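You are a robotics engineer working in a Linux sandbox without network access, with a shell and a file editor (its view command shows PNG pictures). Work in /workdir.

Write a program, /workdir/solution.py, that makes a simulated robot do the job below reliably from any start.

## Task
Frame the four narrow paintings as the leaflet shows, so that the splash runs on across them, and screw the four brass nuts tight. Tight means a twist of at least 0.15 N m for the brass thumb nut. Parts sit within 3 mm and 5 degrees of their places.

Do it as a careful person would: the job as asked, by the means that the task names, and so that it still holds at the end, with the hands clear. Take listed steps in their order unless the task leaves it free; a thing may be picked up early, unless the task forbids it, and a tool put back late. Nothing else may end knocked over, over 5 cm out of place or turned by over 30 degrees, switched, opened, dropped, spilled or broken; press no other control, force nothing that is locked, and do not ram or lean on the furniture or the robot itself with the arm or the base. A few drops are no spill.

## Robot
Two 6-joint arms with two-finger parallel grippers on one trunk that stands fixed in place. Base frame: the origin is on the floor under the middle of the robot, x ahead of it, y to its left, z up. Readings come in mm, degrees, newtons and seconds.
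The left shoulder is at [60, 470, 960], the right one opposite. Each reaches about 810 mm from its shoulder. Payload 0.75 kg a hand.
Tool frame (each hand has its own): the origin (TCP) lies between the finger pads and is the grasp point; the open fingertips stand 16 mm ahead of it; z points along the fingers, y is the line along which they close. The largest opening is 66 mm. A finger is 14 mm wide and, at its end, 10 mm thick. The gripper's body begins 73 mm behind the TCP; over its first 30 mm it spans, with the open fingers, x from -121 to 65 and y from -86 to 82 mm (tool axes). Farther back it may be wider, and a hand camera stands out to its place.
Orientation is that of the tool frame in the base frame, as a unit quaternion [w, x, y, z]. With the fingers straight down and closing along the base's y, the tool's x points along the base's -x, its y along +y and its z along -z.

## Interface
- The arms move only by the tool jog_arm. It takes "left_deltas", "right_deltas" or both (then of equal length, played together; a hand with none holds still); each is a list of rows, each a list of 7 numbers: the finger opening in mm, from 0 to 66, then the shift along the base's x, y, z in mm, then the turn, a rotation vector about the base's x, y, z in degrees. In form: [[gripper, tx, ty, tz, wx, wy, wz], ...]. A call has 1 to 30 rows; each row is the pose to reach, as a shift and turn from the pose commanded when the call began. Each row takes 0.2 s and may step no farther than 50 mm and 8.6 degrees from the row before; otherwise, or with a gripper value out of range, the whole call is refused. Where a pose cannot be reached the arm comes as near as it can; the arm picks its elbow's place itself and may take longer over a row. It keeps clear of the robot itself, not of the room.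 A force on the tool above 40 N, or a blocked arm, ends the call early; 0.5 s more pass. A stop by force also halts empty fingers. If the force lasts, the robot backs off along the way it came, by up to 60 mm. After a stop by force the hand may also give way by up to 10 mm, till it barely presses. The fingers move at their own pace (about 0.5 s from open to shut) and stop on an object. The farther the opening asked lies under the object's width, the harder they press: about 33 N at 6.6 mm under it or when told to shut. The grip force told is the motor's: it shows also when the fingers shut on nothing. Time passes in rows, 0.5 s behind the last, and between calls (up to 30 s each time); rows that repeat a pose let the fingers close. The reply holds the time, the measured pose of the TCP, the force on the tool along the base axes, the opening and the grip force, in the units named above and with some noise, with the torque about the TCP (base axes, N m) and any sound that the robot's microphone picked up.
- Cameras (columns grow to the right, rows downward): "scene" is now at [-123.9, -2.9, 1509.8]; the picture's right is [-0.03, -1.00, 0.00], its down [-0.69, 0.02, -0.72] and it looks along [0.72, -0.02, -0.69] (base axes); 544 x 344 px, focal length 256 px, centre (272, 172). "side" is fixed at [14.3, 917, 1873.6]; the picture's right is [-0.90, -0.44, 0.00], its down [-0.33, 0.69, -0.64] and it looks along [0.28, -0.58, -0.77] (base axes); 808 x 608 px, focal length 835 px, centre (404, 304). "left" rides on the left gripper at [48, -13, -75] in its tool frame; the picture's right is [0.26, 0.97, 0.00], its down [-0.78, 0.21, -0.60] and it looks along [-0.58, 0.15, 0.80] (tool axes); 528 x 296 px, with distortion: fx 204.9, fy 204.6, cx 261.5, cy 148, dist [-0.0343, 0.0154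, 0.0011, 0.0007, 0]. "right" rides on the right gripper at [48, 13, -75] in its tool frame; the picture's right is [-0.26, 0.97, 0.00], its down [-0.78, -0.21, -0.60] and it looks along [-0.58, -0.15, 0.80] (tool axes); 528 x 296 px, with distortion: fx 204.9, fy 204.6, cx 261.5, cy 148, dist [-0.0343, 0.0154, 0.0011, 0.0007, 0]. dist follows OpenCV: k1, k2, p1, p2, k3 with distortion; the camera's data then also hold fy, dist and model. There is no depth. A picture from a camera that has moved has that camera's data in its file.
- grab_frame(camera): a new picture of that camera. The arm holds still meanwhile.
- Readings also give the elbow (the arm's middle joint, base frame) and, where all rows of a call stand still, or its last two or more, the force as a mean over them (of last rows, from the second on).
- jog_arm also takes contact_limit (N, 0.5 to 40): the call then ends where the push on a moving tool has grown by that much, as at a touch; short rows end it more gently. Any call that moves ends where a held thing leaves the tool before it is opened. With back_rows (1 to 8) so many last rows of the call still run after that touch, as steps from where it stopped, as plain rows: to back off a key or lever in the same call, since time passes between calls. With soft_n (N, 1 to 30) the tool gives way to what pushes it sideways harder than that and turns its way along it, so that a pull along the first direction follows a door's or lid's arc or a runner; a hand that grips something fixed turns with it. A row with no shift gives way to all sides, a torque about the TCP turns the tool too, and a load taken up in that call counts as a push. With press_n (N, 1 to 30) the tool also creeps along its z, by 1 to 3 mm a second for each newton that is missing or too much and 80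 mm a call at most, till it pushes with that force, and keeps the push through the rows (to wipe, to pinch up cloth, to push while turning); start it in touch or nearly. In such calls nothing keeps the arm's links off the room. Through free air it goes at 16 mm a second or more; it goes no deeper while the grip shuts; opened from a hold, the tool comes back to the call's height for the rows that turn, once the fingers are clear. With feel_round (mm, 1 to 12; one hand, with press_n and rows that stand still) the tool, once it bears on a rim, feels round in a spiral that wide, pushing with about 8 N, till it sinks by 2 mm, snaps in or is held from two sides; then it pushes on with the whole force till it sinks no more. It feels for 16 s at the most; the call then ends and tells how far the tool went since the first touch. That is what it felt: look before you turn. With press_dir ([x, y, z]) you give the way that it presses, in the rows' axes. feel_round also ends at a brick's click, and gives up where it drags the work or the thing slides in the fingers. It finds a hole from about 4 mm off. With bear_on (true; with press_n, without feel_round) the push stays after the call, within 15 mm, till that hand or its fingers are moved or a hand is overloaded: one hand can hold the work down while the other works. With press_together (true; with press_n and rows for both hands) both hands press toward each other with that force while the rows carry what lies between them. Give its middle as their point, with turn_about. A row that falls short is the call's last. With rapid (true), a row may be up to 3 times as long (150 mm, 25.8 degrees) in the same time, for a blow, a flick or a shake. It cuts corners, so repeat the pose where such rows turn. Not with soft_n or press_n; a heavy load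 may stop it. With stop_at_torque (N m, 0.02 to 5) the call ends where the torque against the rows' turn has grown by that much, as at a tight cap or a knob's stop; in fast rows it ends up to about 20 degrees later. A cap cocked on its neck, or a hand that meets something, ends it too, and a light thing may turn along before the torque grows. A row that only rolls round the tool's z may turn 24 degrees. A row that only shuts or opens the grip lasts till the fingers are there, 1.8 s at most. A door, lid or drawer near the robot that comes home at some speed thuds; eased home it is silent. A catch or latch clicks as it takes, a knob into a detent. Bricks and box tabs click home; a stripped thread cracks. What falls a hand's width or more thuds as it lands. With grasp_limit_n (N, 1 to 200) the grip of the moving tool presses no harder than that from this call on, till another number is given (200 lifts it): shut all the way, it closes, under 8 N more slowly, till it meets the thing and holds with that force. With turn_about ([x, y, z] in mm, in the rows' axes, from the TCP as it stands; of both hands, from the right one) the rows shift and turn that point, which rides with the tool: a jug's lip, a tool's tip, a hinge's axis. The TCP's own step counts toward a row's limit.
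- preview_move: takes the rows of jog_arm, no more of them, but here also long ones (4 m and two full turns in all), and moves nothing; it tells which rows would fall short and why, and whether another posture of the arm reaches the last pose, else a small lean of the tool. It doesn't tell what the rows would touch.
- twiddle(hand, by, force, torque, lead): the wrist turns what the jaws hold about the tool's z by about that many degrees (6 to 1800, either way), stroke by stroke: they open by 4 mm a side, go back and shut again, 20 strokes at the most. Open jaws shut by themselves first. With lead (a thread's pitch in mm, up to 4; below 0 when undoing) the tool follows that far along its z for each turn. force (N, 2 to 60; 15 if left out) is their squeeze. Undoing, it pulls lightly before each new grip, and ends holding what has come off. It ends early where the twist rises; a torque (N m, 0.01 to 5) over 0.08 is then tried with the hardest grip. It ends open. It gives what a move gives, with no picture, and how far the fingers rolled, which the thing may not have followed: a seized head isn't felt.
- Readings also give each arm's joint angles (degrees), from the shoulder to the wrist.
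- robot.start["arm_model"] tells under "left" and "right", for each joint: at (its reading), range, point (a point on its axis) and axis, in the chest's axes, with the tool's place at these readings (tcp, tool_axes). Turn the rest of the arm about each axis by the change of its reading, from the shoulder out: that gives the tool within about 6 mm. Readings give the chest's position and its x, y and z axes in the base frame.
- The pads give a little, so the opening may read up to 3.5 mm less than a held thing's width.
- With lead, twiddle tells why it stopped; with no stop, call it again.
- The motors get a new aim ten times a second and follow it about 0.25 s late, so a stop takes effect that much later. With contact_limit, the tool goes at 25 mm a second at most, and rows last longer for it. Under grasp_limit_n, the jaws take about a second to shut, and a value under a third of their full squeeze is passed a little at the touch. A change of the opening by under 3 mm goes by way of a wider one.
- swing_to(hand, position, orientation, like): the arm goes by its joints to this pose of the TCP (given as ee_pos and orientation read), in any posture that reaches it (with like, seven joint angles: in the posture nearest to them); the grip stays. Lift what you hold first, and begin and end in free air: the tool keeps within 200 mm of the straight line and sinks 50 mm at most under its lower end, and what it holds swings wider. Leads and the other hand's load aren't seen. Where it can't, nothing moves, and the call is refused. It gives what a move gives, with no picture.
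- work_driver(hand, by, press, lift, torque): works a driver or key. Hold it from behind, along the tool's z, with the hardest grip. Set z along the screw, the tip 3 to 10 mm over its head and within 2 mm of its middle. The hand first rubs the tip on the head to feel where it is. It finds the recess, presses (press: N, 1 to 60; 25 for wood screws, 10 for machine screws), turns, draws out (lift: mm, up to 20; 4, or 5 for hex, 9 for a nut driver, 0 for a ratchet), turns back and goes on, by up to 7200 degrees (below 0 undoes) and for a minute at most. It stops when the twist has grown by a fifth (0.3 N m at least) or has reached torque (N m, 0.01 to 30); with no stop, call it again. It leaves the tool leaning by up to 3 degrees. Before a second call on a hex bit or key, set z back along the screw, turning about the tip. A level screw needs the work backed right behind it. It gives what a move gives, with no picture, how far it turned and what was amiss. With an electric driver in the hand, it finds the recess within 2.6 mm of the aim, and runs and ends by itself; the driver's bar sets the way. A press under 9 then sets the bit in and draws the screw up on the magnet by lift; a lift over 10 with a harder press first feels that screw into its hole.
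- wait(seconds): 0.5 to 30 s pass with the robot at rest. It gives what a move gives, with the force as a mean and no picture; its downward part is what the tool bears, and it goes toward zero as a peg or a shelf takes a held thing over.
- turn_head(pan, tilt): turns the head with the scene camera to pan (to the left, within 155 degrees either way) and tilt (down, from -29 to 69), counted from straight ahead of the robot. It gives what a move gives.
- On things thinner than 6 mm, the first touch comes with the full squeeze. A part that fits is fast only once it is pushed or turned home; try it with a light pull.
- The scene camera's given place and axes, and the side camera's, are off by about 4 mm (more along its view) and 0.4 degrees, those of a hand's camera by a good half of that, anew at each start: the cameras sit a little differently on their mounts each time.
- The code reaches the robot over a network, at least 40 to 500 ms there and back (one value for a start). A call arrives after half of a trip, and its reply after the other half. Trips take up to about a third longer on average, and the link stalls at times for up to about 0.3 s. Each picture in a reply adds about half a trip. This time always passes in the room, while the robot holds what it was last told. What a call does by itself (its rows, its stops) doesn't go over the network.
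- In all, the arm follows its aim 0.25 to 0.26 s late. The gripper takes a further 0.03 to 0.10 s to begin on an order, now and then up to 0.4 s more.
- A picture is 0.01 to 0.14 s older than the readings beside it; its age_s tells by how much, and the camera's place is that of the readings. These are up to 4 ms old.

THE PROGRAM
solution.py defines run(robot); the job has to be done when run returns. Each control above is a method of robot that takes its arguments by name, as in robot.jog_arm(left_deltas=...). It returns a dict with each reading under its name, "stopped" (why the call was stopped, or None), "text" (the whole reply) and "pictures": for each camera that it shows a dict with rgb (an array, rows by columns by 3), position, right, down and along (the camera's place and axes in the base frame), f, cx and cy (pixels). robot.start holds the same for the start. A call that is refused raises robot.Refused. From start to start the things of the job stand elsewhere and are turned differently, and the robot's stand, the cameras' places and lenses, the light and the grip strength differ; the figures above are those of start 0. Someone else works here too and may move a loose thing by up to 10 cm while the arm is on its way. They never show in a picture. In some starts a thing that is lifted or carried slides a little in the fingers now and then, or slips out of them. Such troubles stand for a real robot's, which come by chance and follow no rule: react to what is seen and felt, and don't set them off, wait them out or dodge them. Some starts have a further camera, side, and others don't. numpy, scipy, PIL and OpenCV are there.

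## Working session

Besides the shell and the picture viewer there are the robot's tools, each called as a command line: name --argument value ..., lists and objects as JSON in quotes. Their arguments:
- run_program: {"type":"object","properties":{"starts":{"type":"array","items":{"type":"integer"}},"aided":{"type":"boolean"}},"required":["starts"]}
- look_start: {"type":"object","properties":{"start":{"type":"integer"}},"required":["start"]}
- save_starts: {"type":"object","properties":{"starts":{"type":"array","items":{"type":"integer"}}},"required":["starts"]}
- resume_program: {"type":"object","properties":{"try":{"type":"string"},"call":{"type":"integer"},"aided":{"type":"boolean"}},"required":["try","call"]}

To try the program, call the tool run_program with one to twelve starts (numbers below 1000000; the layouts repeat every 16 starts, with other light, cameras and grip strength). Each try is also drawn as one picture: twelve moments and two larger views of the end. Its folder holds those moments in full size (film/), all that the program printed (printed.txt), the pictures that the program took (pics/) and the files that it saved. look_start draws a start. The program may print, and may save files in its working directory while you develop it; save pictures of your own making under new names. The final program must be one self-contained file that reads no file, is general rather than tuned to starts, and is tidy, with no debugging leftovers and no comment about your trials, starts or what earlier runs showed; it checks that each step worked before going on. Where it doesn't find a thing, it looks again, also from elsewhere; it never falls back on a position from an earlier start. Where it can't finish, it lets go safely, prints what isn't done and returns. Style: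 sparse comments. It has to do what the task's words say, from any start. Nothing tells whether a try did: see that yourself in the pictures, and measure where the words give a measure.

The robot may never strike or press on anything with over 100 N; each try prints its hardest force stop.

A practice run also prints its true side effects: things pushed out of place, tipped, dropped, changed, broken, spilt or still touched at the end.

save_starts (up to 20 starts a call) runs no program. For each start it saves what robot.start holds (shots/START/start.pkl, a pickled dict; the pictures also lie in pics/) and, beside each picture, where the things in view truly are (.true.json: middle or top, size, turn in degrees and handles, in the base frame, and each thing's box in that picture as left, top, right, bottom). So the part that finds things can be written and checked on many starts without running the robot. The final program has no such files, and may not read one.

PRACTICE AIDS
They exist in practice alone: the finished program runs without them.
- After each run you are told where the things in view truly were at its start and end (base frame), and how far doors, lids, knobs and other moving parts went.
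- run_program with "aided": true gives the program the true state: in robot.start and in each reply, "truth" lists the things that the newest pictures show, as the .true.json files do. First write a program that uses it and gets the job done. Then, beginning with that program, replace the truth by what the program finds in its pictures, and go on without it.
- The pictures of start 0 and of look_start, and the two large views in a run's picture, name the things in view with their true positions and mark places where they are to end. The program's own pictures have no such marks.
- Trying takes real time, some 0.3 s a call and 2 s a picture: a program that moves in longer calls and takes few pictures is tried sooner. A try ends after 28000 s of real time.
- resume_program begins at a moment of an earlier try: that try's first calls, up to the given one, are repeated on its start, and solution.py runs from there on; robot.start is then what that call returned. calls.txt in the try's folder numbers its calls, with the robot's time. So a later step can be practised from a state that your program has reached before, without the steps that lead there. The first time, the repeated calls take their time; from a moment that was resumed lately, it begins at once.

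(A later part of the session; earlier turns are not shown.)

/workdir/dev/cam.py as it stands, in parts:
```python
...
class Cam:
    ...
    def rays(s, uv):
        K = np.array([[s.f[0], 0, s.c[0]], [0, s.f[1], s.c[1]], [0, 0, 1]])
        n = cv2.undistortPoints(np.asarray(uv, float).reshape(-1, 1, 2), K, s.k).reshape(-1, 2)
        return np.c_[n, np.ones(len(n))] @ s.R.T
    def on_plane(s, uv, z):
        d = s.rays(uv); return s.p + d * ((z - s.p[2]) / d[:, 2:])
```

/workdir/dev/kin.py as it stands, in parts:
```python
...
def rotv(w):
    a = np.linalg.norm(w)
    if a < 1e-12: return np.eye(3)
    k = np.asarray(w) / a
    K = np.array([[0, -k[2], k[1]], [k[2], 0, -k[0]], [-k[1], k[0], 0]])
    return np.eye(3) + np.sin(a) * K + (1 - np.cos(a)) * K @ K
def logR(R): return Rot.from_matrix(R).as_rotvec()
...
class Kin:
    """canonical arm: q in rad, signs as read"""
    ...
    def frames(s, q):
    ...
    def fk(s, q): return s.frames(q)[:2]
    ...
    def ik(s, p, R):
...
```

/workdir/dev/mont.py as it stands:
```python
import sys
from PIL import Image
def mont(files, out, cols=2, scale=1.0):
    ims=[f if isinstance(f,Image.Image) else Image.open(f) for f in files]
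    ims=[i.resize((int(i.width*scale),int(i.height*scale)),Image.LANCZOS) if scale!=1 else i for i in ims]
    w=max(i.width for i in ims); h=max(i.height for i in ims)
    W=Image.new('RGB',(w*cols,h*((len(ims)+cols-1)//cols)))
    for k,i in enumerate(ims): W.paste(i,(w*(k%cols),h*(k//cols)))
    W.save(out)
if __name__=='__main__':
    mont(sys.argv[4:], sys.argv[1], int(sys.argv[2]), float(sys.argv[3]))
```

```bash
cd /workdir; cat > dev/jbase.py <<'EOF'
import time, pickle, os
def quat_R(q): return Rot.from_quat([q[1], q[2], q[3], q[0]]).as_matrix()
def R_quat(R):
    q = Rot.from_matrix(R).as_quat(); return [float(q[3]), float(q[0]), float(q[1]), float(q[2])]
DOWN = np.diag([-1.0, 1.0, -1.0])
def down(yaw=0, pitch=0, roll=0):
    return Rot.from_euler('z', yaw, degrees=True).as_matrix() @ DOWN @ Rot.from_euler('yx', [pitch, roll], degrees=True).as_matrix()
H = ('left', 'right')
class JBot:
    def __init__(s, robot):
        s.r = robot; s.last = robot.start; s.log = []; s.K = {h: Kin(h) for h in H}
        s.q = {h: s.read(h) for h in H}; s.g = {h: 66 for h in H}
    def read(s, h): return s.K[h].ik(np.array(s.last[h + '_ee_pos']), quat_R(s.last[h + '_orientation']))
    def call(s, name, tag=None, **kw):
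        t = time.time(); r = getattr(s.r, name)(**kw)
        r['real'] = time.time() - t; r['tag'] = tag
        s.log.append((name, kw, r))
        if 'left_ee_pos' in r: s.last = r
        r['cmdq'] = dict(s.q)
        return r
    def swing(s, h, p, R):
        s.q[h] = s.K[h].ik(np.array(p, float), R)
        return s.call('swing_to', hand=h, position=[float(x) for x in p], orientation=R_quat(R))
    def play(s, paths, tag=None, **kw):
        for h, qs in paths.items():
            p0, R0 = s.K[h].fk(s.q[h]); rows = []
            for q in qs:
                p, R = s.K[h].fk(q); rows.append([float(x) for x in (s.g[h], *(p - p0), *np.degrees(logR(R @ R0.T)))])
            kw[h + '_deltas'] = rows; s.q[h] = qs[-1]
        return s.call('jog_arm', tag=tag, **kw)
    def save(s): pickle.dump(s.log, open('log.pkl', 'wb'))
EOF
cat dev/kin.py dev/jbase.py > solution.py; cat >> solution.py <<'EOF'

def run(robot):
    b = JBot(robot); D = np.radians
    try:
        for p, yaw in (([380, 200, 900], 0), ([480, 150, 860], 90), ([330, 400, 860], -90)):
            for h, sg in (('left', 1), ('right', -1)):
                b.swing(h, [p[0], p[1] * sg, p[2]], down(yaw * sg))
            q0 = dict(b.q)
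            S = np.array([1, 1, -1, 1, -1, 1.0])
            for S in (np.array([1, 1, -1, 1, 1, 1.0]), np.array([1, 1, 1, -1, -1, 1.0])):
                for sgn in (1, -1):
                    b.play({h: [q0[h] + S * D(a) * sgn for a in (-1, -2, -3, -4, -3, -2, -1, -.5, 0)] for h in H}, tag=('ramp', S * sgn))
                    b.call('wait', seconds=1, tag=('wait',))
            amp = D([.5, 2, 1.6, .7, 1.3, .7]) * [1, 1, -1, 1, -1, 1]
            for per, n, a0 in ((1, 10, 1.5), (1, 20, 1.5), (2, 10, 1.3), (1, 10, 2.0), (1, 20, 2.0)):
                for sgn in (1, -1):
                    b.play({h: [q0[h] + S * D(a) * sgn for a in (-2, -4, -2, 0)] for h in H}, tag=('pre', sgn))
                    seq = np.repeat([a0 * (1 - k / n) * (-1) ** k for k in range(n)], per).tolist() + [0]
                    b.play({h: [q0[h] + amp * a for a in seq] for h in H}, tag=('dither', per, n, a0, sgn))
            b.call('wait', seconds=3, tag=('wait',))
    finally:
        b.save()
EOF
cat > dev/showj.py <<'EOF'
import sys,pickle; sys.path.insert(0,'dev')
from kin import *; from base import quat_R
np.set_printoptions(precision=2,suppress=True,linewidth=220,formatter={'float':lambda x:'%5.2f'%x})
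L=pickle.load(open(sys.argv[1]+'/log.pkl','rb'))
for name,kw,r in L:
    if 'left_ee_pos' not in r or (r['tag'] and r['tag'][0]=='pre'): continue
    s=''
    for h in sys.argv[2:]:
        K=Kin(h); p=np.array(r[h+'_ee_pos']); q=K.ik(p,quat_R(r[h+'_orientation'])); qc=r['cmdq'][h]; A=rotv([0,0,-K.sg*qc[0]])
        s+=' %s %s F%s'%(np.degrees(q-qc),((p-K.fk(qc)[0])@A).round(1).tolist(),(np.array(r[h+'_contact_force'])@A).round().astype(int).tolist())
    print(name[:4],' '.join(''.join('+' if y>0 else '-' for y in x) if hasattr(x,'shape') else str(x) for x in r['tag'] or ()).ljust(18),s,r['stopped'] or '')
EOF
```

```text
(no output)
```

run_program --starts '[0]' --aided true

```text
start 0: the program crashed; ended at 60 s after 24 calls; force stops 0; side effects: none; picture: runs/004_start0/film.png
truly, at the start (base frame, mm): frame backboard middle [403.0, 45.0, 765.0], turned -90.0 degrees; mounting block middle [295.0, -216.0, 753.0], turned -82.0 degrees; narrow painting middle [489.0, 320.0, 754.0], turned 0.0 degrees; mounting block middle [381.0, -210.0, 753.0], turned -90.0 degrees; narrow painting middle [323.0, 320.0, 754.0], turned -180.0 degrees; mounting block middle [447.0, -501.0, 747.0], turned 19.0 degrees; narrow painting middle [626.0, 417.0, 754.0], turned 103.0 degrees; mounting block middle [497.0, -229.0, 753.0], turned -126.0 degrees; narrow painting middle [406.0, 320.0, 754.0], turned 0.0 degrees; long frame rail middle [552.0, 45.0, 758.0], turned -90.0 degrees; short frame rail middle [423.0, -318.0, 758.0], turned 0.0 degrees; long frame rail middle [602.0, 45.0, 758.0], turned -90.0 degrees; short frame rail middle [423.0, -370.0, 758.0], turned 0.0 degrees; brass thumb nut middle [321.0, 426.0, 754.0], turned -93.0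 degrees; brass thumb nut middle [391.0, 488.0, 754.0], turned -97.0 degrees; brass thumb nut middle [545.0, 535.0, 748.0], turned -91.0 degrees
truly, at the end (base frame, mm): frame backboard middle [403.0, 45.0, 765.0], turned -90.0 degrees; mounting block middle [295.0, -216.0, 753.0], turned -82.0 degrees; narrow painting middle [489.0, 320.0, 754.0], turned 0.0 degrees; mounting block middle [381.0, -210.0, 753.0], turned -90.0 degrees; narrow painting middle [323.0, 320.0, 754.0], turned -180.0 degrees; mounting block middle [447.0, -501.0, 747.0], turned 19.0 degrees; narrow painting middle [626.0, 417.0, 754.0], turned 103.0 degrees; mounting block middle [497.0, -229.0, 753.0], turned -126.0 degrees; narrow painting middle [406.0, 320.0, 754.0], turned 0.0 degrees; long frame rail middle [552.0, 45.0, 758.0], turned -90.0 degrees; short frame rail middle [423.0, -318.0, 758.0], turned 0.0 degrees; long frame rail middle [602.0, 45.0, 758.0], turned -90.0 degrees; short frame rail middle [423.0, -370.0, 758.0], turned 0.0 degrees; brass thumb nut middle [321.0, 426.0, 754.0], turned -93.0 degrees; brass thumb nut middle [391.0, 488.0, 754.0], turned -97.0 degrees; brass thumb nut middle [545.0, 535.0, 748.0], turned -91.0 degrees
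Traceback (most recent call last):
  File "solution.py", line 97, in run
    b.play({h: [q0[h] + amp * a for a in seq] for h in H}, tag=('dither', per, n, a0, sgn))
    ~~~~~~^^^^^^^^^^^^^^^^^^^^^^^^^^^^^^^^^^^^^^^^^^^^^^^^^^^^^^^^^^^^^^^^^^^^^^^^^^^^^^^^^
  File "solution.py", line 77, in play
    return s.call('jog_arm', tag=tag, **kw)
           ~~~~~~^^^^^^^^^^^^^^^^^^^^^^^^^^
  File "solution.py", line 62, in call
    t = time.time(); r = getattr(s.r, name)(**kw)
                         ~~~~~~~~~~~~~~~~~~^^^^^^
Refused: row 2 steps farther than a row can; nothing moved
```

```bash
cd /workdir; python dev/showj.py runs/004_start0 left
```

```text
swin                     [ 0.23 -0.01 -0.17 -0.10  0.26  0.04] [0.1, -1.4, 0.9] F[3, 0, 4] 
swin                     [ 0.16  0.15 -0.11 -0.01  0.12  0.05] [0.0, -1.1, -0.6] F[0, 0, 2] 
jog_ ramp ++-+++         [-0.09 -0.02  1.08 -0.32 -0.51 -0.17] [-4.4, 1.7, -4.9] F[-7, 1, -1] 
wait wait                [-0.03 -0.05  1.01 -0.32 -0.42 -0.12] [-4.3, 1.2, -4.4] F[-6, 0, 0] 
jog_ ramp --+---         [ 0.12  2.46 -0.25  0.41  0.17  0.05] [-2.1, -2.2, -16.8] F[9, 0, -1] 
wait wait                [ 0.02  2.39 -0.17  0.41  0.17 -0.05] [-2.5, -1.4, -16.6] F[8, 0, -1] 
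jog_ ramp +++--+         [-0.22  0.23 -0.32  0.24  0.35 -0.32] [0.4, 0.8, -0.2] F[0, 1, 3] 
wait wait                [-0.21  0.29 -0.22  0.23  0.35 -0.31] [-0.3, 0.8, -1.1] F[1, 0, 3] 
jog_ ramp ---++-         [ 0.13  2.45  0.78 -0.01 -0.23  0.02] [-6.8, -0.9, -21.4] F[-1, 0, -5] 
wait wait                [ 0.13  2.37  0.72  0.01 -0.24  0.12] [-6.3, -1.0, -20.5] F[-1, 0, -4] 
jog_ dither 1 10 1.5 1   [ 0.12  1.36  0.60 -0.07 -0.26  0.15] [-4.2, -0.6, -12.7] F[-2, 0, -1] 
jog_ dither 1 10 1.5 -1  [ 0.08  1.31  0.61 -0.07 -0.22  0.11] [-4.3, -0.3, -12.4] F[-1, 0, -2] 
jog_ dither 1 20 1.5 1   [ 0.10  1.33  0.33 -0.15 -0.04  0.06] [-3.3, -0.3, -11.2] F[2, 0, -1] 
jog_ dither 1 20 1.5 -1  [-0.07  1.17  0.26  0.12  0.13 -0.12] [-3.3, 0.1, -9.7] F[1, -1, 0] 
jog_ dither 2 10 1.3 1   [-0.03  1.21  0.58  0.12 -0.23 -0.09] [-3.9, -0.2, -11.5] F[-1, 0, -2] 
jog_ dither 2 10 1.3 -1  [ 0.04  1.23  0.46  0.05 -0.22  0.13] [-3.3, -0.4, -11.1] F[2, -1, 0] 
```

```bash
cd /workdir; cat dev/kin.py dev/jbase.py > solution.py; cat >> solution.py <<'EOF'

def run(robot):
    b = JBot(robot); D = np.radians
    try:
        for p, yaw in (([400, 120, 880], 0), ([480, 150, 860], 90), ([330, 400, 860], -90)):
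            for h, sg in (('left', 1), ('right', -1)):
                b.swing(h, [p[0], p[1] * sg, p[2]], down(yaw * sg))
            q0 = dict(b.q)
            S = np.array([1, 1, -1, 1, 1, 1.0])
            for sgn in (1, -1):
                b.play({h: [q0[h] + S * D(a) * sgn for a in (-2, -4, -3, -2, -1, -.5, 0)] for h in H}, tag=('ramp', S * sgn))
            amp = D([.25, 1.3, .9, .4, .5, .3]) * [1, 1, -1, 1, 1, 1]
            for per, n, a0, a1 in ((1, 8, 1.6, .6), (1, 16, 1.6, .6), (2, 8, 1.4, .6), (1, 8, 2.0, 1.0)):
                for sgn in (1, -1):
                    b.play({h: [q0[h] + S * D(a) * sgn for a in (-2, -4, -2, 0)] for h in H}, tag=('pre', sgn))
                    seq = np.repeat(np.linspace(a0, a1, n) * (-1.) ** np.arange(n), per).tolist() + [0]
                    b.play({h: [q0[h] + amp * a for a in seq] for h in H}, tag=('dither', per, n, a0, sgn))
    finally:
        b.save()
EOF
```

```text
(no output)
```

run_program --starts '[1]' --aided true

```text
start 1: the program ran to its end; ended at 141 s after 60 calls; force stops 0; side effects: none; picture: runs/005_start1/film.png
truly, at the start (base frame, mm): frame backboard middle [403.0, -5.0, 765.0], turned -90.0 degrees; mounting block middle [313.0, -260.0, 753.0], turned -90.0 degrees; narrow painting middle [489.0, 270.0, 754.0], turned 0.0 degrees; mounting block middle [428.0, -320.0, 753.0], turned 2.0 degrees; narrow painting middle [301.0, 248.0, 754.0], turned -12.0 degrees; mounting block middle [459.0, -510.0, 751.0], turned -121.0 degrees; narrow painting middle [630.0, 299.0, 754.0], turned -152.0 degrees; mounting block middle [584.0, -256.0, 753.0], turned 119.0 degrees; narrow painting middle [406.0, 270.0, 754.0], turned 0.0 degrees; long frame rail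 middle [552.0, -5.0, 758.0], turned -90.0 degrees; short frame rail middle [423.0, -368.0, 758.0], turned 0.0 degrees; long frame rail middle [602.0, -5.0, 758.0], turned -90.0 degrees; short frame rail middle [423.0, -420.0, 758.0], turned 0.0 degrees; brass thumb nut middle [629.0, 415.0, 754.0], turned -162.0 degrees; brass thumb nut middle [419.0, 471.0, 748.0], turned -59.0 degrees; brass thumb nut middle [369.0, 470.0, 748.0], turned 47.0 degrees
truly, at the end (base frame, mm): frame backboard middle [403.0, -5.0, 765.0], turned -90.0 degrees; mounting block middle [313.0, -260.0, 753.0], turned -90.0 degrees; narrow painting middle [489.0, 270.0, 754.0], turned 0.0 degrees; mounting block middle [428.0, -320.0, 753.0], turned 2.0 degrees; narrow painting middle [301.0, 248.0, 754.0], turned -12.0 degrees; mounting block middle [459.0, -510.0, 751.0], turned -121.0 degrees; narrow painting middle [630.0, 299.0, 754.0], turned -152.0 degrees; mounting block middle [584.0, -256.0, 753.0], turned 119.0 degrees; narrow painting middle [406.0, 270.0, 754.0], turned 0.0 degrees; long frame rail middle [552.0, -5.0, 758.0], turned -90.0 degrees; short frame rail middle [423.0, -368.0, 758.0], turned 0.0 degrees; long frame rail middle [602.0, -5.0, 758.0], turned -90.0 degrees; short frame rail middle [423.0, -420.0, 758.0], turned 0.0 degrees; brass thumb nut middle [629.0, 415.0, 754.0], turned -162.0 degrees; brass thumb nut middle [419.0, 471.0, 748.0], turned -59.0 degrees; brass thumb nut middle [369.0, 470.0, 748.0], turned 47.0 degrees
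```

```bash
cd /workdir; cat > dev/fitfric.py <<'EOF'
import sys,pickle; sys.path.insert(0,'dev')
from kin import *; from base import quat_R, DOWN; from cam import Cam
from scipy.optimize import least_squares
np.set_printoptions(precision=3,suppress=True,linewidth=200)
for h in ('left','right'):
    K=Kin(h); A=[]
    for s in range(16):
        d=pickle.load(open(f'shots/{s}/start.pkl','rb')); c=Cam(d['pictures'][h]); p=np.array(d[h+'_ee_pos']); R=np.array(d['arm_model'][h]['tool_axes']).T
        A.append(np.r_[R.T@(c.p-p),np.degrees(logR(R.T@c.R))])
    print(h,np.mean(A,0),np.std(A,0))
L=pickle.load(open('runs/003_start0/log.pkl','rb')); st=pickle.load(open('shots/0/start.pkl','rb'))
def levers(K,q):
    p,R,ax,pt=K.frames(q); e=np.array([np.cos(q[0]),-K.sg*np.sin(q[0]),0])
    return (pt[2]-pt[1])@e/300,(pt[3]-pt[2])@e/300,R[:,2]@e,R[:,0]@e,R[:,0]@np.cross([0,0,1],e)*K.sg
rows=[]
for h in ('left','right'):
    K=Kin(h); R0=quat_R(st[h+'_orientation']); q0=K.ik(np.array(st[h+'_ee_pos']),R0); prev=None
    for i,(name,kw,r) in enumerate(L[:-1]):
        if name=='jog_arm' and h+'_deltas' in kw and 'cmd' in r:
            pc,Rc=r['cmd'][h]; rw=kw[h+'_deltas']
            a=np.array(rw[-1][1:])-np.array(rw[-2][1:])
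            rows.append(dict(h=h,K=K,pc=pc,Rc=Rc@R0.T@DOWN,a=a,q=K.ik(np.array(r[h+'_ee_pos']),quat_R(r[h+'_orientation']))))
def parts(x):
    E=[];S=[];V=[]
    for d in rows:
        K=d['K']; pc=d['pc']+(x[:3] if d['h']=='left' else x[3:6]); qc=K.ik(pc,d['Rc']); qp=K.ik(pc-d['a'][:3],rotv(-np.radians(d['a'][3:]))@d['Rc'])
        E.append(np.degrees(d['q']-qc)); S.append(np.degrees(qc-qp)); V.append(levers(K,d['q']))
    return np.array(E),np.array(S),np.array(V)
def res(x,show=False):
    E,S,V=parts(x); out=[]
    for j in range(6):
        ok=np.abs(S0[:,j])>.35; s=np.sign(S0[:,j]); o=np.ones(len(E))
        X={0:[-s],1:[V[:,0],V[:,1],V[:,2],-s,-s*V[:,0],-s*V[:,1]],2:[V[:,1],V[:,2],-s],3:[-s,V[:,4]],4:[-s,V[:,2],V[:,3]],5:[-s]}[j]
        X=np.array(X).T[ok]; c=np.linalg.lstsq(X,E[ok,j],rcond=None)[0]; r=E[ok,j]-X@c; out.append(r)
        if show: print(j+1,ok.sum(),c,'rms %.2f'%r.std())
    return np.concatenate(out)
S0=parts(np.zeros(6))[1]
r=least_squares(res,np.zeros(6),loss='soft_l1',f_scale=.15); print(r.x); res(r.x,True)
EOF
python dev/fitfric.py
```

```text
left [ 47.671 -12.523 -75.23  -31.183 -23.98   72.422] [0.606 0.745 0.166 0.045 0.056 0.057]
right [ 47.679  12.605 -75.709 -25.708 -33.367 100.783] [0.334 0.585 0.202 0.047 0.056 0.056]
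[-0.935  1.327  7.151 -1.558 -1.618  9.389]
1 47 [0.253] rms 0.18
2 52 [ 0.921  0.864  0.285  2.432  0.194 -1.387] rms 0.33
3 53 [0.216 0.137 0.609] rms 0.56
4 54 [0.333 0.459] rms 0.28
5 53 [ 0.344 -0.568  0.228] rms 0.47
6 60 [0.288] rms 0.31
```

```bash
cd /workdir; cat >> dev/jbase.py <<'EOF'
def edges(K, q):
    p, R, ax, pt = K.frames(q); r = np.hypot(*(pt[3] - pt[1])[:2])
    lo = np.array([-.18, (r - 280) / 700, -.2, -.25, -.25, -.28]); hi = np.array([.18, 1.7 + (r - 280) / 225, .88, .25, .25, .28])
    return np.radians((lo + hi) / 2), np.radians((hi - lo) / 2)
EOF
cat dev/kin.py dev/jbase.py > solution.py; cat >> solution.py <<'EOF'

def run(robot):
    b = JBot(robot); D = np.radians; rng = np.random.default_rng(1)
    try:
        for h, sg in (('left', 1), ('right', -1)):
            b.swing(h, [400, 250 * sg, 900], down(0))
        for n in range(14):
            while True:
                p = np.array([rng.uniform(300, 600), rng.uniform(130, 450), rng.uniform(830, 900)]); a = (rng.uniform(-60, 60), rng.uniform(-15, 30), rng.uniform(-10, 10))
                q = b.K['left'].ik(p, down(*a))
                if q is not None and np.degrees(q[2]) > 30 and (n % 2 == 0 or np.degrees(q[2]) < 60) and (p[0] < 540 or p[1] > 330): break
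            des = {'left': q, 'right': q}
            for it in range(5):
                if it == 3:
                    des = {h: b.K[h].ik(b.K[h].fk(des[h])[0] - [0, 0, 15], b.K[h].fk(des[h])[1]) for h in H}
                paths = {}; cur = {h: b.read(h) for h in H}
                N = max(1, int(np.ceil(max(np.abs(des[h] - cur[h]).max() for h in H) / D(3.5)))) if it == 0 else (3 if it == 3 else 1)
                N = min(N, 26)
                for h in H:
                    d = np.sign(des[h] - cur[h]) * (np.abs(des[h] - cur[h]) > D(.04)); qs = []
                    for k in list(range(1, N + 1)) + [N]:
                        t = k / N; t = t * (1.5 - .5 * t * t) if N < 14 else t
                        qq = cur[h] + (des[h] - cur[h]) * t; sag, dl = edges(b.K[h], qq); qs.append(qq - sag + dl * d)
                    qs.append(des[h] - sag); paths[h] = qs
                r = b.play(paths, tag=('go', n, it), rapid=(it == 0)); r['des'] = dict(des); r['cur'] = cur
            if n % 4 == 0:
                b.call('wait', seconds=1); b.call('grab_frame', camera='left')
    finally:
        b.save()
EOF
cat > dev/showg.py <<'EOF'
import sys,pickle; sys.path.insert(0,'dev')
from kin import *; from base import quat_R; from cam import Cam
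np.set_printoptions(precision=2,suppress=True,linewidth=220,formatter={'float':lambda x:'%5.2f'%x})
L=pickle.load(open(sys.argv[1]+'/log.pkl','rb'))
for name,kw,r in L:
    if name=='grab_frame':
        c=Cam(r['pictures']['left']); p=np.array(last['left_ee_pos']); R=quat_R(last['left_orientation']); print('cam',R.T@(c.p-p),np.degrees(logR(R.T@c.R)))
    last=r
    if 'des' not in r: continue
    s=''
    for h in sys.argv[2:]:
        K=Kin(h); p=np.array(r[h+'_ee_pos']); q=K.ik(p,quat_R(r[h+'_orientation'])); qc=r['des'][h]; A=rotv([0,0,-K.sg*qc[0]])
        s+=' %s %s %s'%(''.join('+' if y>0 else '-' for y in qc-r['cur'][h]),np.degrees(q-qc),((p-K.fk(qc)[0])@A).round(1).tolist())
    print(r['tag'][2],'q3=%d'%np.degrees(qc[2]),s,r['stopped'] or '')
EOF
```

```text
(no output)
```

run_program --starts '[2]' --aided true

```text
start 2: the program ran to its end; ended at 148 s after 80 calls; force stops 0; side effects: none; picture: runs/006_start2/film.png
truly, at the start (base frame, mm): frame backboard middle [403.0, -5.0, 765.0], turned -90.0 degrees; mounting block middle [348.0, -528.0, 747.0], turned -135.0 degrees; narrow painting middle [595.0, 405.0, 754.0], turned -86.0 degrees; mounting block middle [322.0, -255.0, 753.0], turned -49.0 degrees; narrow painting middle [299.0, 280.0, 754.0], turned -171.0 degrees; mounting block middle [490.0, -237.0, 753.0], turned -117.0 degrees; narrow painting middle [642.0, 317.0, 753.0], turned -90.0 degrees; mounting block middle [618.0, -277.0, 753.0], turned 163.0 degrees; narrow painting middle [393.0, 244.0, 754.0], turned -171.0 degrees; long frame rail middle [552.0, -5.0, 758.0], turned -90.0 degrees; short frame rail middle [423.0, -368.0, 758.0], turned 0.0 degrees; long frame rail middle [602.0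, -5.0, 758.0], turned -90.0 degrees; short frame rail middle [423.0, -420.0, 758.0], turned 0.0 degrees; brass thumb nut middle [366.0, 507.0, 748.0], turned 110.0 degrees; brass thumb nut middle [561.0, 253.0, 754.0], turned 95.0 degrees; brass thumb nut middle [379.0, 454.0, 751.0], turned -13.0 degrees
truly, at the end (base frame, mm): frame backboard middle [403.0, -5.0, 765.0], turned -90.0 degrees; mounting block middle [348.0, -528.0, 747.0], turned -135.0 degrees; narrow painting middle [595.0, 405.0, 754.0], turned -86.0 degrees; mounting block middle [322.0, -255.0, 753.0], turned -49.0 degrees; narrow painting middle [299.0, 280.0, 754.0], turned -171.0 degrees; mounting block middle [438.0, -244.0, 753.0], turned -117.0 degrees; narrow painting middle [642.0, 317.0, 753.0], turned -90.0 degrees; mounting block middle [618.0, -277.0, 753.0], turned 163.0 degrees; narrow painting middle [393.0, 244.0, 754.0], turned -172.0 degrees; long frame rail middle [552.0, -5.0, 758.0], turned -90.0 degrees; short frame rail middle [423.0, -368.0, 758.0], turned 0.0 degrees; long frame rail middle [602.0, -5.0, 758.0], turned -90.0 degrees; short frame rail middle [423.0, -420.0, 758.0], turned 0.0 degrees; brass thumb nut middle [366.0, 507.0, 748.0], turned 110.0 degrees; brass thumb nut middle [561.0, 253.0, 754.0], turned 95.0 degrees; brass thumb nut middle [379.0, 454.0, 751.0], turned -13.0 degrees
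```

```bash
cd /workdir; python dev/showg.py runs/006_start2 left | head -52
```

```text
0 q3=107  -++--+ [-0.07 -0.09  0.08 -0.15 -0.12  0.20] [0.1, 0.9, 0.3] 
1 q3=107  ++-++- [ 0.05 -0.07 -0.13  0.13  0.19 -0.21] [0.3, -0.7, 1.0] 
2 q3=107  -++--+ [-0.12 -0.01 -0.07 -0.19  0.11  0.16] [0.1, 1.4, 0.4] 
3 q3=107  ++++-- [-0.00 -0.24  0.31  0.25 -0.14 -0.34] [-1.1, -0.7, 0.4] 
4 q3=107  ++--++ [ 0.01 -0.12 -0.06 -0.27  0.12  0.35] [0.3, 0.7, 1.1] 
cam [46.98 -12.42 -75.05] [-31.07 -24.09 72.45]
0 q3=57  ++--+- [ 0.12 -0.49  0.09 -0.06  0.30 -0.21] [-0.6, -0.8, 4.2] 
1 q3=57  -+-+-+ [-0.07 -0.29 -0.11  0.16  0.17 -0.15] [0.2, 0.1, 3.0] 
2 q3=57  +++--+ [ 0.06 -0.14 -0.10 -0.00  0.06  0.25] [0.5, -0.5, 1.7] 
3 q3=59  -+++-+ [ 0.05  0.31 -0.68  0.09  0.30  0.08] [1.6, -0.8, 0.4] 
4 q3=59  --+--- [ 0.07  0.27 -0.42 -0.02 -0.05  0.06] [1.7, -0.5, -0.6] 
0 q3=70  +-++-- [ 0.04  0.31 -0.09  0.03 -0.10 -0.12] [0.3, -0.5, -2.3] 
1 q3=70  --+-++ [ 0.05  0.25 -0.03 -0.09  0.13  0.09] [-0.7, -0.2, -2.1] 
2 q3=70  --++-- [-0.10  0.28 -0.14  0.16 -0.03 -0.31] [0.3, 0.4, -1.8] 
3 q3=71  +++--+ [-0.03 -0.12  0.25 -0.10 -0.25 -0.14] [-0.3, 0.6, -0.1] 
4 q3=71  ++-+++ [-0.05 -0.10  0.21  0.16 -0.01  0.00] [-0.9, -0.0, -0.1] 
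0 q3=53  -+--++ [ 0.13 -0.23  0.00 -0.27  0.11  0.10] [-0.0, -0.2, 2.3] 
1 q3=53  -+-+-- [ 0.07 -0.07 -0.05 -0.06 -0.04  0.05] [0.5, -0.5, 0.9] 
2 q3=53  -++++- [-0.05 -0.18  0.78  0.10 -0.35 -0.15] [-1.9, 0.1, -2.2] 
3 q3=55  +++--+ [ 0.03 -0.40  0.71 -0.16 -0.34  0.05] [-1.4, 0.3, 0.3] 
4 q3=55  -+-++- [-0.02 -0.42  0.34  0.06 -0.11  0.08] [-0.5, -0.0, 2.2] 
0 q3=33  ++-+++ [ 0.08  0.15 -0.98 -0.20  0.57  0.00] [1.2, -0.0, 3.3] 
1 q3=33  --++-- [-0.13 -0.01  0.39 -0.09 -0.31 -0.16] [-0.3, 1.5, -1.9] 
2 q3=33  ++-+++ [-0.02 -0.30  0.04  0.09 -0.15 -0.00] [0.9, -0.1, 2.6] 
3 q3=35  +++--- [-0.02  0.01 -0.17  0.01  0.17 -0.24] [0.0, 0.2, 0.8] 
4 q3=35  +-+--+ [ 0.00  0.12  0.10 -0.01 -0.06 -0.01] [-0.4, -0.0, -1.6] 
cam [47.15 -11.99 -75.19] [-31.13 -23.99 72.45]
0 q3=52  --++-+ [ 0.03  0.29 -0.20 -0.26 -0.01  0.18] [0.4, 0.5, -2.0] 
1 q3=52  --+++- [ 0.05  0.18  0.07 -0.22 -0.02 -0.16] [-0.5, 0.3, -2.2] 
2 q3=52  ---+++ [-0.03  0.13 -0.35 -0.05  0.25  0.05] [0.5, 0.4, 0.5] 
3 q3=54  ++++-- [-0.01 -0.13  0.11  0.06  0.01 -0.00] [-0.3, -0.1, 0.7] 
4 q3=54  ++---+ [-0.04 -0.10 -0.13 -0.23  0.06  0.16] [0.5, 1.2, 1.4] 
0 q3=86  +-+--- [-0.08  0.07 -0.01 -0.07 -0.04 -0.03] [0.0, 0.9, -0.5] 
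1 q3=86  +-++++ [ 0.10  0.04  0.04 -0.01  0.06  0.00] [-0.5, -0.8, -0.5] 
2 q3=86  ---+-- [-0.04  0.07 -0.16  0.06  0.04 -0.18] [0.6, 0.2, 0.1] 
3 q3=87  +++--+ [-0.07 -0.30  0.23 -0.08 -0.17 -0.12] [-0.1, 0.7, 1.5] 
4 q3=87  ++-+++ [-0.04 -0.13 -0.20  0.16  0.40 -0.06] [0.1, 0.0, 1.9] 
0 q3=43  -+-++- [-0.01 -0.60  0.57  0.04 -0.15  0.06] [-0.8, -0.1, 2.9] 
1 q3=43  ++--+- [ 0.01 -0.64  0.22  0.04  0.10  0.06] [-0.2, -0.2, 4.9] 
2 q3=43  -+---- [-0.01 -0.52  0.03  0.02 -0.05  0.04] [0.8, 0.1, 4.5] 
3 q3=44  ++++-+ [ 0.01 -0.19  0.20  0.04  0.02 -0.05] [-0.5, -0.2, 0.9] 
4 q3=44  -+---+ [ 0.01 -0.27 -0.44  0.03  0.28  0.02] [1.3, -0.2, 4.5] 
0 q3=131  --++-+ [-0.13  0.39 -0.19  0.11 -0.10 -0.29] [1.1, 0.3, -1.1] 
1 q3=131  +-+-++ [ 0.09 -0.20  0.32 -0.44 -0.07  0.38] [-1.8, 0.8, -0.4] 
2 q3=131  -+-++- [ 0.03 -0.15  0.00  0.03 -0.00 -0.06] [0.2, -0.2, 0.7] 
3 q3=132  -+++-- [ 0.02 -0.07 -0.12 -0.14 -0.05  0.15] [1.1, 0.3, 0.7] 
4 q3=132  -++++- [-0.08 -0.02 -0.02  0.23  0.11 -0.30] [-0.1, -0.3, 0.3] 
cam [47.18 -12.55 -75.12] [-31.14 -24.05 72.47]
0 q3=40  ++--+- [ 0.01 -0.27 -0.42 -0.01  0.44 -0.25] [0.4, -0.0, 4.7] 
1 q3=40  -+++-+ [ 0.02 -0.16  0.40 -0.03 -0.26  0.12] [-0.4, -0.1, -0.5] 
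2 q3=40  -+-++- [ 0.03 -0.16  0.26 -0.16 -0.08 -0.08] [-0.5, 0.3, 0.2] 
3 q3=42  -+++-- [ 0.04  0.13 -0.18  0.09  0.01  0.07] [0.4, -0.7, -0.3] 
```

```bash
cd /workdir
python - <<'EOF'
import sys,pickle; sys.path.insert(0,'dev')
from kin import *; from base import quat_R; from cam import Cam
np.set_printoptions(precision=3,suppress=True,linewidth=200)
out=pickle.load(open('dev/pnp3.pkl','rb'))
for h in ('left','right'):
    K=Kin(h); X=[];Y=[];E=[]
    for o in out:
        if o['h']!=h: continue
        r=o['last']; p=np.array(r[h+'_ee_pos']); R=quat_R(r[h+'_orientation']); X.append(np.c_[R,np.eye(3)]); Y.append(o['c0'].p-p)
        q=np.radians(np.array(r[h+'_joint angles'])[J]); pf,Rf=K.fk(q); E.append(np.r_[p-pf,np.degrees(logR(R@Rf.T))])
    X=np.vstack(X);Y=np.concatenate(Y); c=np.linalg.lstsq(X,Y,rcond=None)[0]; print(h,c,(Y-X@c).reshape(-1,3).std(0),'fk',np.mean(E,0),np.std(E,0))
# leaflet corners from two views
d=pickle.load(open('shots/0/start.pkl','rb')); cs=Cam(d['pictures']['side'])
px=np.array([[38,632],[622,64],[937,592],[472,1192],[110,1045]])/4+[120,40]-.5
print(cs.on_plane(px[2:],741))
r=cs.rays(px[:2]); print([cs.p+r[i]*((y-cs.p[1])/r[i,1]) for i,y in ((0,cs.on_plane(px[3:4],741)[0,1]),(1,cs.on_plane(px[2:3],741)[0,1]))])
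from PIL import Image
print(cs.on_plane(np.array([[122,1060],[768,1360],[1372,215]])/3+[120,100]-.5,746))
EOF
cat > dev/wbase.py <<'EOF'
TH = {'left': ([0.83, 0.19, -0.33, -5.66, -1.68, -0.41], [-7.70, -4.72, -0.52], [0.24, -0.15, -0.83]),
      'right': ([-0.35, -0.07, -0.15, 2.24, 2.39, 2.98], [7.61, -2.54, 0.66], [0.04, 0.18, -0.35])}
class WBot(JBot):
    def solve(s, h, p, R):
        off, t, w = TH[h]; B = rotv(np.radians(w)); K = s.K[h]
        return K.ik(B.T @ (np.array(p, float) - K.sh - t) + K.sh, B.T @ R) - np.radians(off)
    def true(s, h):
        off, t, w = TH[h]; B = rotv(np.radians(w)); K = s.K[h]; p, R = K.fk(s.read(h) + np.radians(off))
        return B @ (p - K.sh) + K.sh + t, B @ R
    def go(s, h, p, R=None, g=None, step=4, tag=None, **kw):
        R = s.R[h] if R is None else R; s.R[h] = R
        if g is not None: s.g[h] = g
        des = s.solve(h, p, R); cur = s.read(h); D = np.radians
        N = min(27, max(2, int(np.ceil(np.max(np.abs(des - cur) / [1, 1, 1.5, 3, 3, 4]) / D(step)))))
        d = np.sign(des - cur) * (np.abs(des - cur) > D(.04)); qs = []
        for k in list(range(1, N + 1)) + [N]:
            t = k / N; t = t * (1.5 - .5 * t * t); qq = cur + (des - cur) * t; sag, dl = edges(s.K[h], qq); qs.append(qq - sag + dl * d)
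        qs.append(des - sag)
        r = s.play({h: qs}, tag=tag, rapid=True, **kw); pt, Rt = s.true(h); r['true'] = (pt, Rt); r['want'] = (np.array(p, float), R); r['hand'] = h
        return r
    def grip(s, h, g, **kw):
        s.g[h] = g; r = s.play({h: [s.q[h]] * 2}, tag='grip', **kw); r['true'] = s.true(h); r['hand'] = h
        return r
    def pic(s, h, tag):
        r = s.call('grab_frame', camera=h, tag=tag); r['reading'] = s.last; r['pose'] = {k: s.true(k) for k in H}
    def begin(s):
        s.R = {h: down(0) for h in H}
        s.swing('left', [350, 330, 980], down(0)); s.swing('right', [350, -300, 980], down(0))
EOF
cat dev/kin.py dev/jbase.py dev/wbase.py > solution.py; cat >> solution.py <<'EOF'

def run(robot):
    b = WBot(robot)
    try:
        b.begin()
        for h, p in (('left', [420, 560, 900]), ('right', [400, -620, 900])):
            b.go(h, p, down(0))
            for g in (66, 50, 29, 15):
                b.grip(h, g); b.pic(h, 'fingers%d' % g)
        def show(h, name, p, yaw, g, z):
            o = 'left' if h == 'right' else 'right'; sg = 1 if h == 'left' else -1
            b.go(h, [p[0], p[1], 860], down(yaw), g=g); b.pic(h, name + '_high')
            b.go(h, [p[0], p[1], 800]); b.pic(h, name + '_low')
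            b.go(h, [p[0], p[1], z], step=1.5); b.pic(h, name + '_at')
            b.grip(h, 0); b.pic(h, name + '_shut')
            b.go(h, [p[0], p[1], 900], step=2); b.pic(h, name + '_held')
            Rs = rotv([-sg * np.radians(80), 0, 0]) @ down(0)
            b.go(h, [400, sg * 110, 950], Rs)
            b.go(o, [390, -sg * 10, 960], rotv([sg * np.radians(55), 0, 0]) @ down(-90 * sg), g=66)
            b.pic(o, name + '_under')
            b.go(o, [350, -sg * 300, 980], down(0))
            b.go(h, [p[0], p[1], 900], down(yaw)); b.go(h, [p[0], p[1], z + 12]); b.go(h, [p[0], p[1], z - 1], step=1); b.grip(h, g); b.go(h, [p[0], p[1], 900])
        show('right', 'block', [381, -210], 90, 50, 765)
        show('left', 'painting', [406, 320], -90, 66, 766)
        show('left', 'nut', [391, 488], 0, 45, 766)
        show('right', 'short', [423, -370], 0, 40, 772)
    finally:
        b.save()
EOF
cat > dev/showw.py <<'EOF'
import sys,pickle; sys.path.insert(0,'dev')
from kin import *
from PIL import Image
import os
np.set_printoptions(precision=1,suppress=True,linewidth=220)
L=pickle.load(open(sys.argv[1]+'/log.pkl','rb')); os.makedirs('pics/x',exist_ok=True)
for name,kw,r in L:
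    if name=='grab_frame': Image.fromarray(r['pictures'][kw['camera']]['rgb']).save('pics/x/%s_%s.png'%(r['tag'],kw['camera'][0]))
    if 'hand' not in r: continue
    h=r['hand']
    if len(sys.argv)>2 or r['tag'] or r['stopped'] or np.abs(r['true'][0]-r['want'][0]).max()>4:
        print(h[0],r['time'],r['tag'],r['true'][0],r['true'][0]-r['want'][0] if 'want' in r else '',r[h+'_contact_force'],r[h+'_opening'],r[h+'_gripper_force'],r['stopped'] or '',[l for l in r['text'].split('\n') if 'sound' in l or 'reach' in l or 'hear' in l] or '')
EOF
```

```text
left [ 47.644 -12.714 -74.934  -0.54   -0.453   0.165] [0.15  0.138 0.163] fk [ 0.043 -0.031 -0.083  0.011 -0.014  0.046] [0.208 0.262 0.309 0.076 0.057 0.051]
right [ 47.689  12.649 -75.107   0.05    0.502   0.466] [0.147 0.154 0.175] fk [-0.005  0.092  0.009  0.003 -0.007 -0.049] [0.291 0.282 0.361 0.08  0.061 0.075]
[[ 651.418 -168.113  741.   ]
 [ 651.996  253.82   741.   ]
 [ 842.007  254.281  741.   ]]
[array([ 799.338,  253.82 , 1005.46 ]), array([ 799.521, -168.113, 1002.253])]
[[ 632.896  496.838  746.   ]
 [ 262.914  495.554  746.   ]
 [ 263.49  -404.275  746.   ]]
```

run_program --starts '[0]' --aided true

```text
start 0: the program crashed; ended at 79 s after 51 calls; force stops 0; side effects: fr panel3 is still touched; picture: runs/007_start0/film.png
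truly, at the start (base frame, mm): frame backboard middle [403.0, 45.0, 765.0], turned -90.0 degrees; mounting block middle [295.0, -216.0, 753.0], turned -82.0 degrees; narrow painting middle [489.0, 320.0, 754.0], turned 0.0 degrees; mounting block middle [381.0, -210.0, 753.0], turned -90.0 degrees; narrow painting middle [323.0, 320.0, 754.0], turned -180.0 degrees; mounting block middle [447.0, -501.0, 747.0], turned 19.0 degrees; narrow painting middle [626.0, 417.0, 754.0], turned 103.0 degrees; mounting block middle [497.0, -229.0, 753.0], turned -126.0 degrees; narrow painting middle [406.0, 320.0, 754.0], turned 0.0 degrees; long frame rail middle [552.0, 45.0, 758.0], turned -90.0 degrees; short frame rail middle [423.0, -318.0, 758.0], turned 0.0 degrees; long frame rail middle [602.0, 45.0, 758.0], turned -90.0 degrees; short frame rail middle [423.0, -370.0, 758.0], turned 0.0 degrees; brass thumb nut middle [321.0, 426.0, 754.0], turned -93.0 degrees; brass thumb nut middle [391.0, 488.0, 754.0], turned -97.0 degrees; brass thumb nut middle [545.0, 535.0, 748.0], turned -91.0 degrees
truly, at the end (base frame, mm): frame backboard middle [403.0, 45.0, 765.0], turned -90.0 degrees; mounting block middle [295.0, -216.0, 753.0], turned -82.0 degrees; narrow painting middle [489.0, 320.0, 754.0], turned 0.0 degrees; mounting block middle [382.0, -208.0, 753.0], turned -90.0 degrees; narrow painting middle [323.0, 320.0, 754.0], turned -180.0 degrees; mounting block middle [447.0, -501.0, 747.0], turned 19.0 degrees; narrow painting middle [626.0, 417.0, 754.0], turned 103.0 degrees; mounting block middle [497.0, -229.0, 753.0], turned -126.0 degrees; narrow painting middle [399.0, 99.0, 947.0], turned 90.0 degrees; long frame rail middle [552.0, 45.0, 758.0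], turned -90.0 degrees; short frame rail middle [423.0, -318.0, 758.0], turned 0.0 degrees; long frame rail middle [602.0, 45.0, 758.0], turned -90.0 degrees; short frame rail middle [423.0, -370.0, 758.0], turned 0.0 degrees; brass thumb nut middle [321.0, 426.0, 754.0], turned -93.0 degrees; brass thumb nut middle [391.0, 488.0, 754.0], turned -97.0 degrees; brass thumb nut middle [545.0, 535.0, 748.0], turned -91.0 degrees
Traceback (most recent call last):
  File "solution.py", line 134, in run
    show('left', 'painting', [406, 320], -90, 66, 766)
    ~~~~^^^^^^^^^^^^^^^^^^^^^^^^^^^^^^^^^^^^^^^^^^^^^^
  File "solution.py", line 129, in show
    b.go(o, [390, -sg * 10, 960], rotv([sg * np.radians(55), 0, 0]) @ down(-90 * sg), g=66)
    ~~~~^^^^^^^^^^^^^^^^^^^^^^^^^^^^^^^^^^^^^^^^^^^^^^^^^^^^^^^^^^^^^^^^^^^^^^^^^^^^^^^^^^^
  File "solution.py", line 101, in go
    r = s.play({h: qs}, tag=tag, rapid=True, **kw); pt, Rt = s.true(h); r['true'] = (pt, Rt); r['want'] = (np.array(p, float), R); r['hand'] = h
  File "solution.py", line 77, in play
    return s.call('jog_arm', tag=tag, **kw)
           ~~~~~~^^^^^^^^^^^^^^^^^^^^^^^^^^
  File "solution.py", line 62, in call
    t = time.time(); r = getattr(s.r, name)(**kw)
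                         ~~~~~~~~~~~~~~~~~~^^^^^^
Refused: row 1 steps farther than a row can; nothing moved
```

```bash
cd /workdir; python dev/showw.py runs/007_start0; cd pics/x; ls; python ../../dev/mont.py ../m.png 2 1.5 block_under_l.png painting_under_r.png nut_under_r.png short_under_l.png
```

```text
l 8.3 grip [419.9 559.6 900.8]  [-0.7, -0.5, -0.5] 66.0 0.0  
l 10.3 grip [420.1 559.7 900.9]  [3.7, 1.0, 0.7] 50.0 0.1  
l 12.2 grip [420. 560. 901.]  [-2.1, 0.0, -1.5] 28.9 0.0  
l 14.1 grip [420.4 560.6 901.4]  [-1.3, 0.4, -1.7] 15.1 0.1  
r 19.7 grip [ 398.6 -619.9  898.9]  [-0.5, -0.3, -1.2] 66.2 0.1  
r 21.6 grip [ 399.2 -620.   899.1]  [-1.5, -1.1, -1.3] 50.2 0.0  
r 23.5 grip [ 399.4 -620.   899.4]  [-0.3, -0.1, -1.0] 29.3 0.1  
r 25.4 grip [ 399.5 -620.   899.8]  [-0.1, 0.1, -2.5] 15.1 0.0  
r 37.0 grip [ 380.3 -210.   764.3]  [0.5, 1.0, -0.6] 28.2 32.8  
r 59.3 grip [ 382.6 -208.8  764.7]  [1.3, 1.1, -0.5] 50.2 0.0  
l 71.0 grip [405.7 320.3 766. ]  [-1.7, 0.8, 0.5] 49.0 32.9  
block_at_r.png
block_held_r.png
block_high_r.png
block_low_r.png
block_shut_r.png
block_under_l.png
fingers15_l.png
fingers15_r.png
fingers29_l.png
fingers29_r.png
fingers50_l.png
fingers50_r.png
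fingers66_l.png
fingers66_r.png
painting_at_l.png
painting_held_l.png
painting_high_l.png
painting_low_l.png
painting_shut_l.pngTraceback (most recent call last):
  File "/workdir/pics/x/../../dev/mont.py", line 11, in <module>
    mont(sys.argv[4:], sys.argv[1], int(sys.argv[2]), float(sys.argv[3]))
    ~~~~^^^^^^^^^^^^^^^^^^^^^^^^^^^^^^^^^^^^^^^^^^^^^^^^^^^^^^^^^^^^^^^^^
  File "/workdir/pics/x/../../dev/mont.py", line 4, in mont
    ims=[f if isinstance(f,Image.Image) else Image.open(f) for f in files]
                                             ~~~~~~~~~~^^^
    fp = builtins.open(filename, "rb")
FileNotFoundError: [Errno 2] No such file or directory: 'painting_under_r.png'
```

View /workdir/pics/m.png

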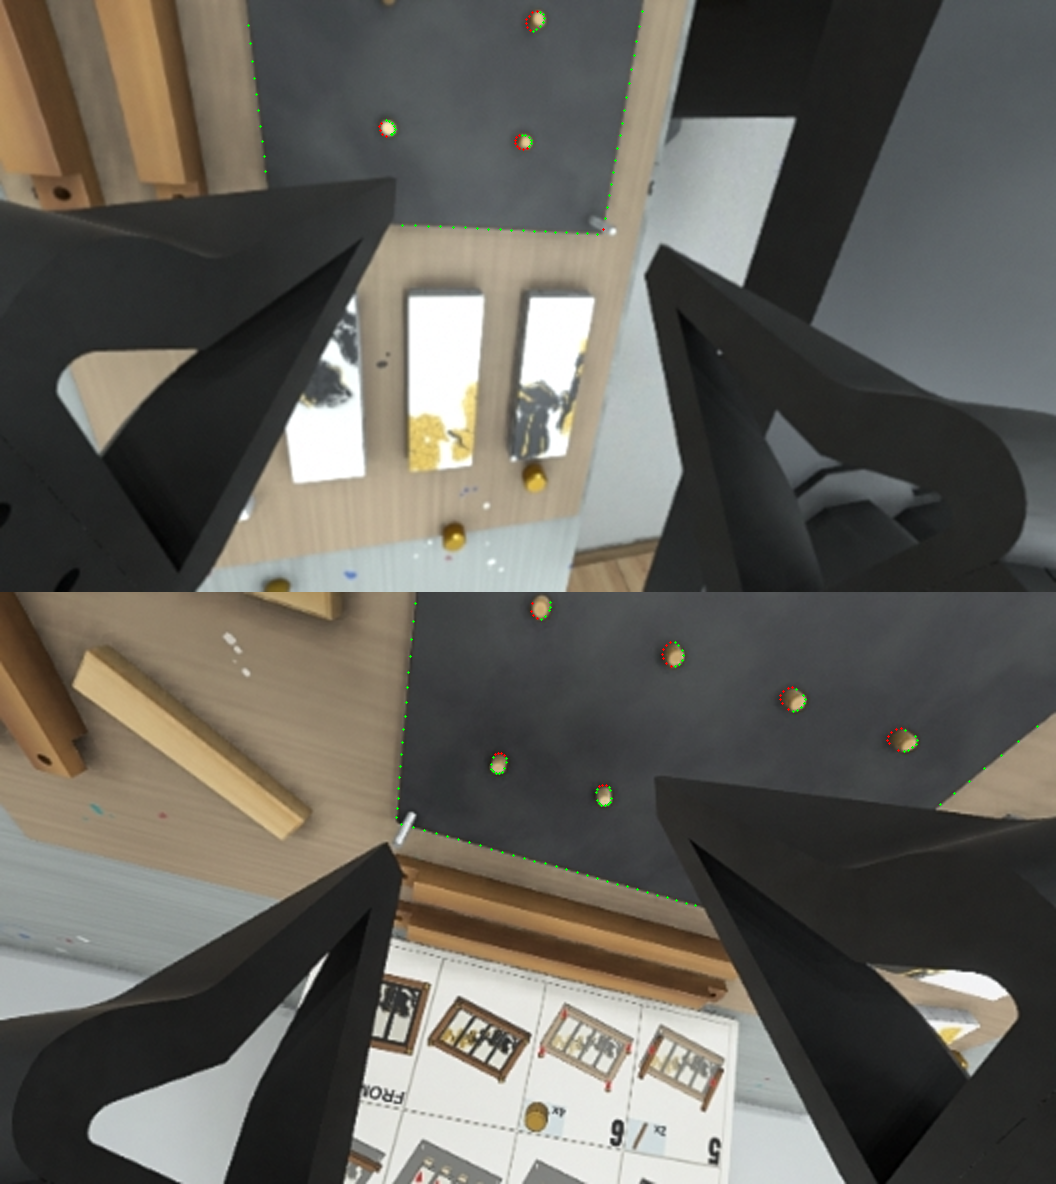

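```bash
cd /workdir/pics/x; python ../../dev/mont.py ../m.png 3 1 block_under_l.png block_low_r.png block_held_r.png painting_low_l.png painting_shut_l.png painting_held_l.png fingers66_l.png fingers29_l.png fingers15_l.png
```

```text
(no output)
```

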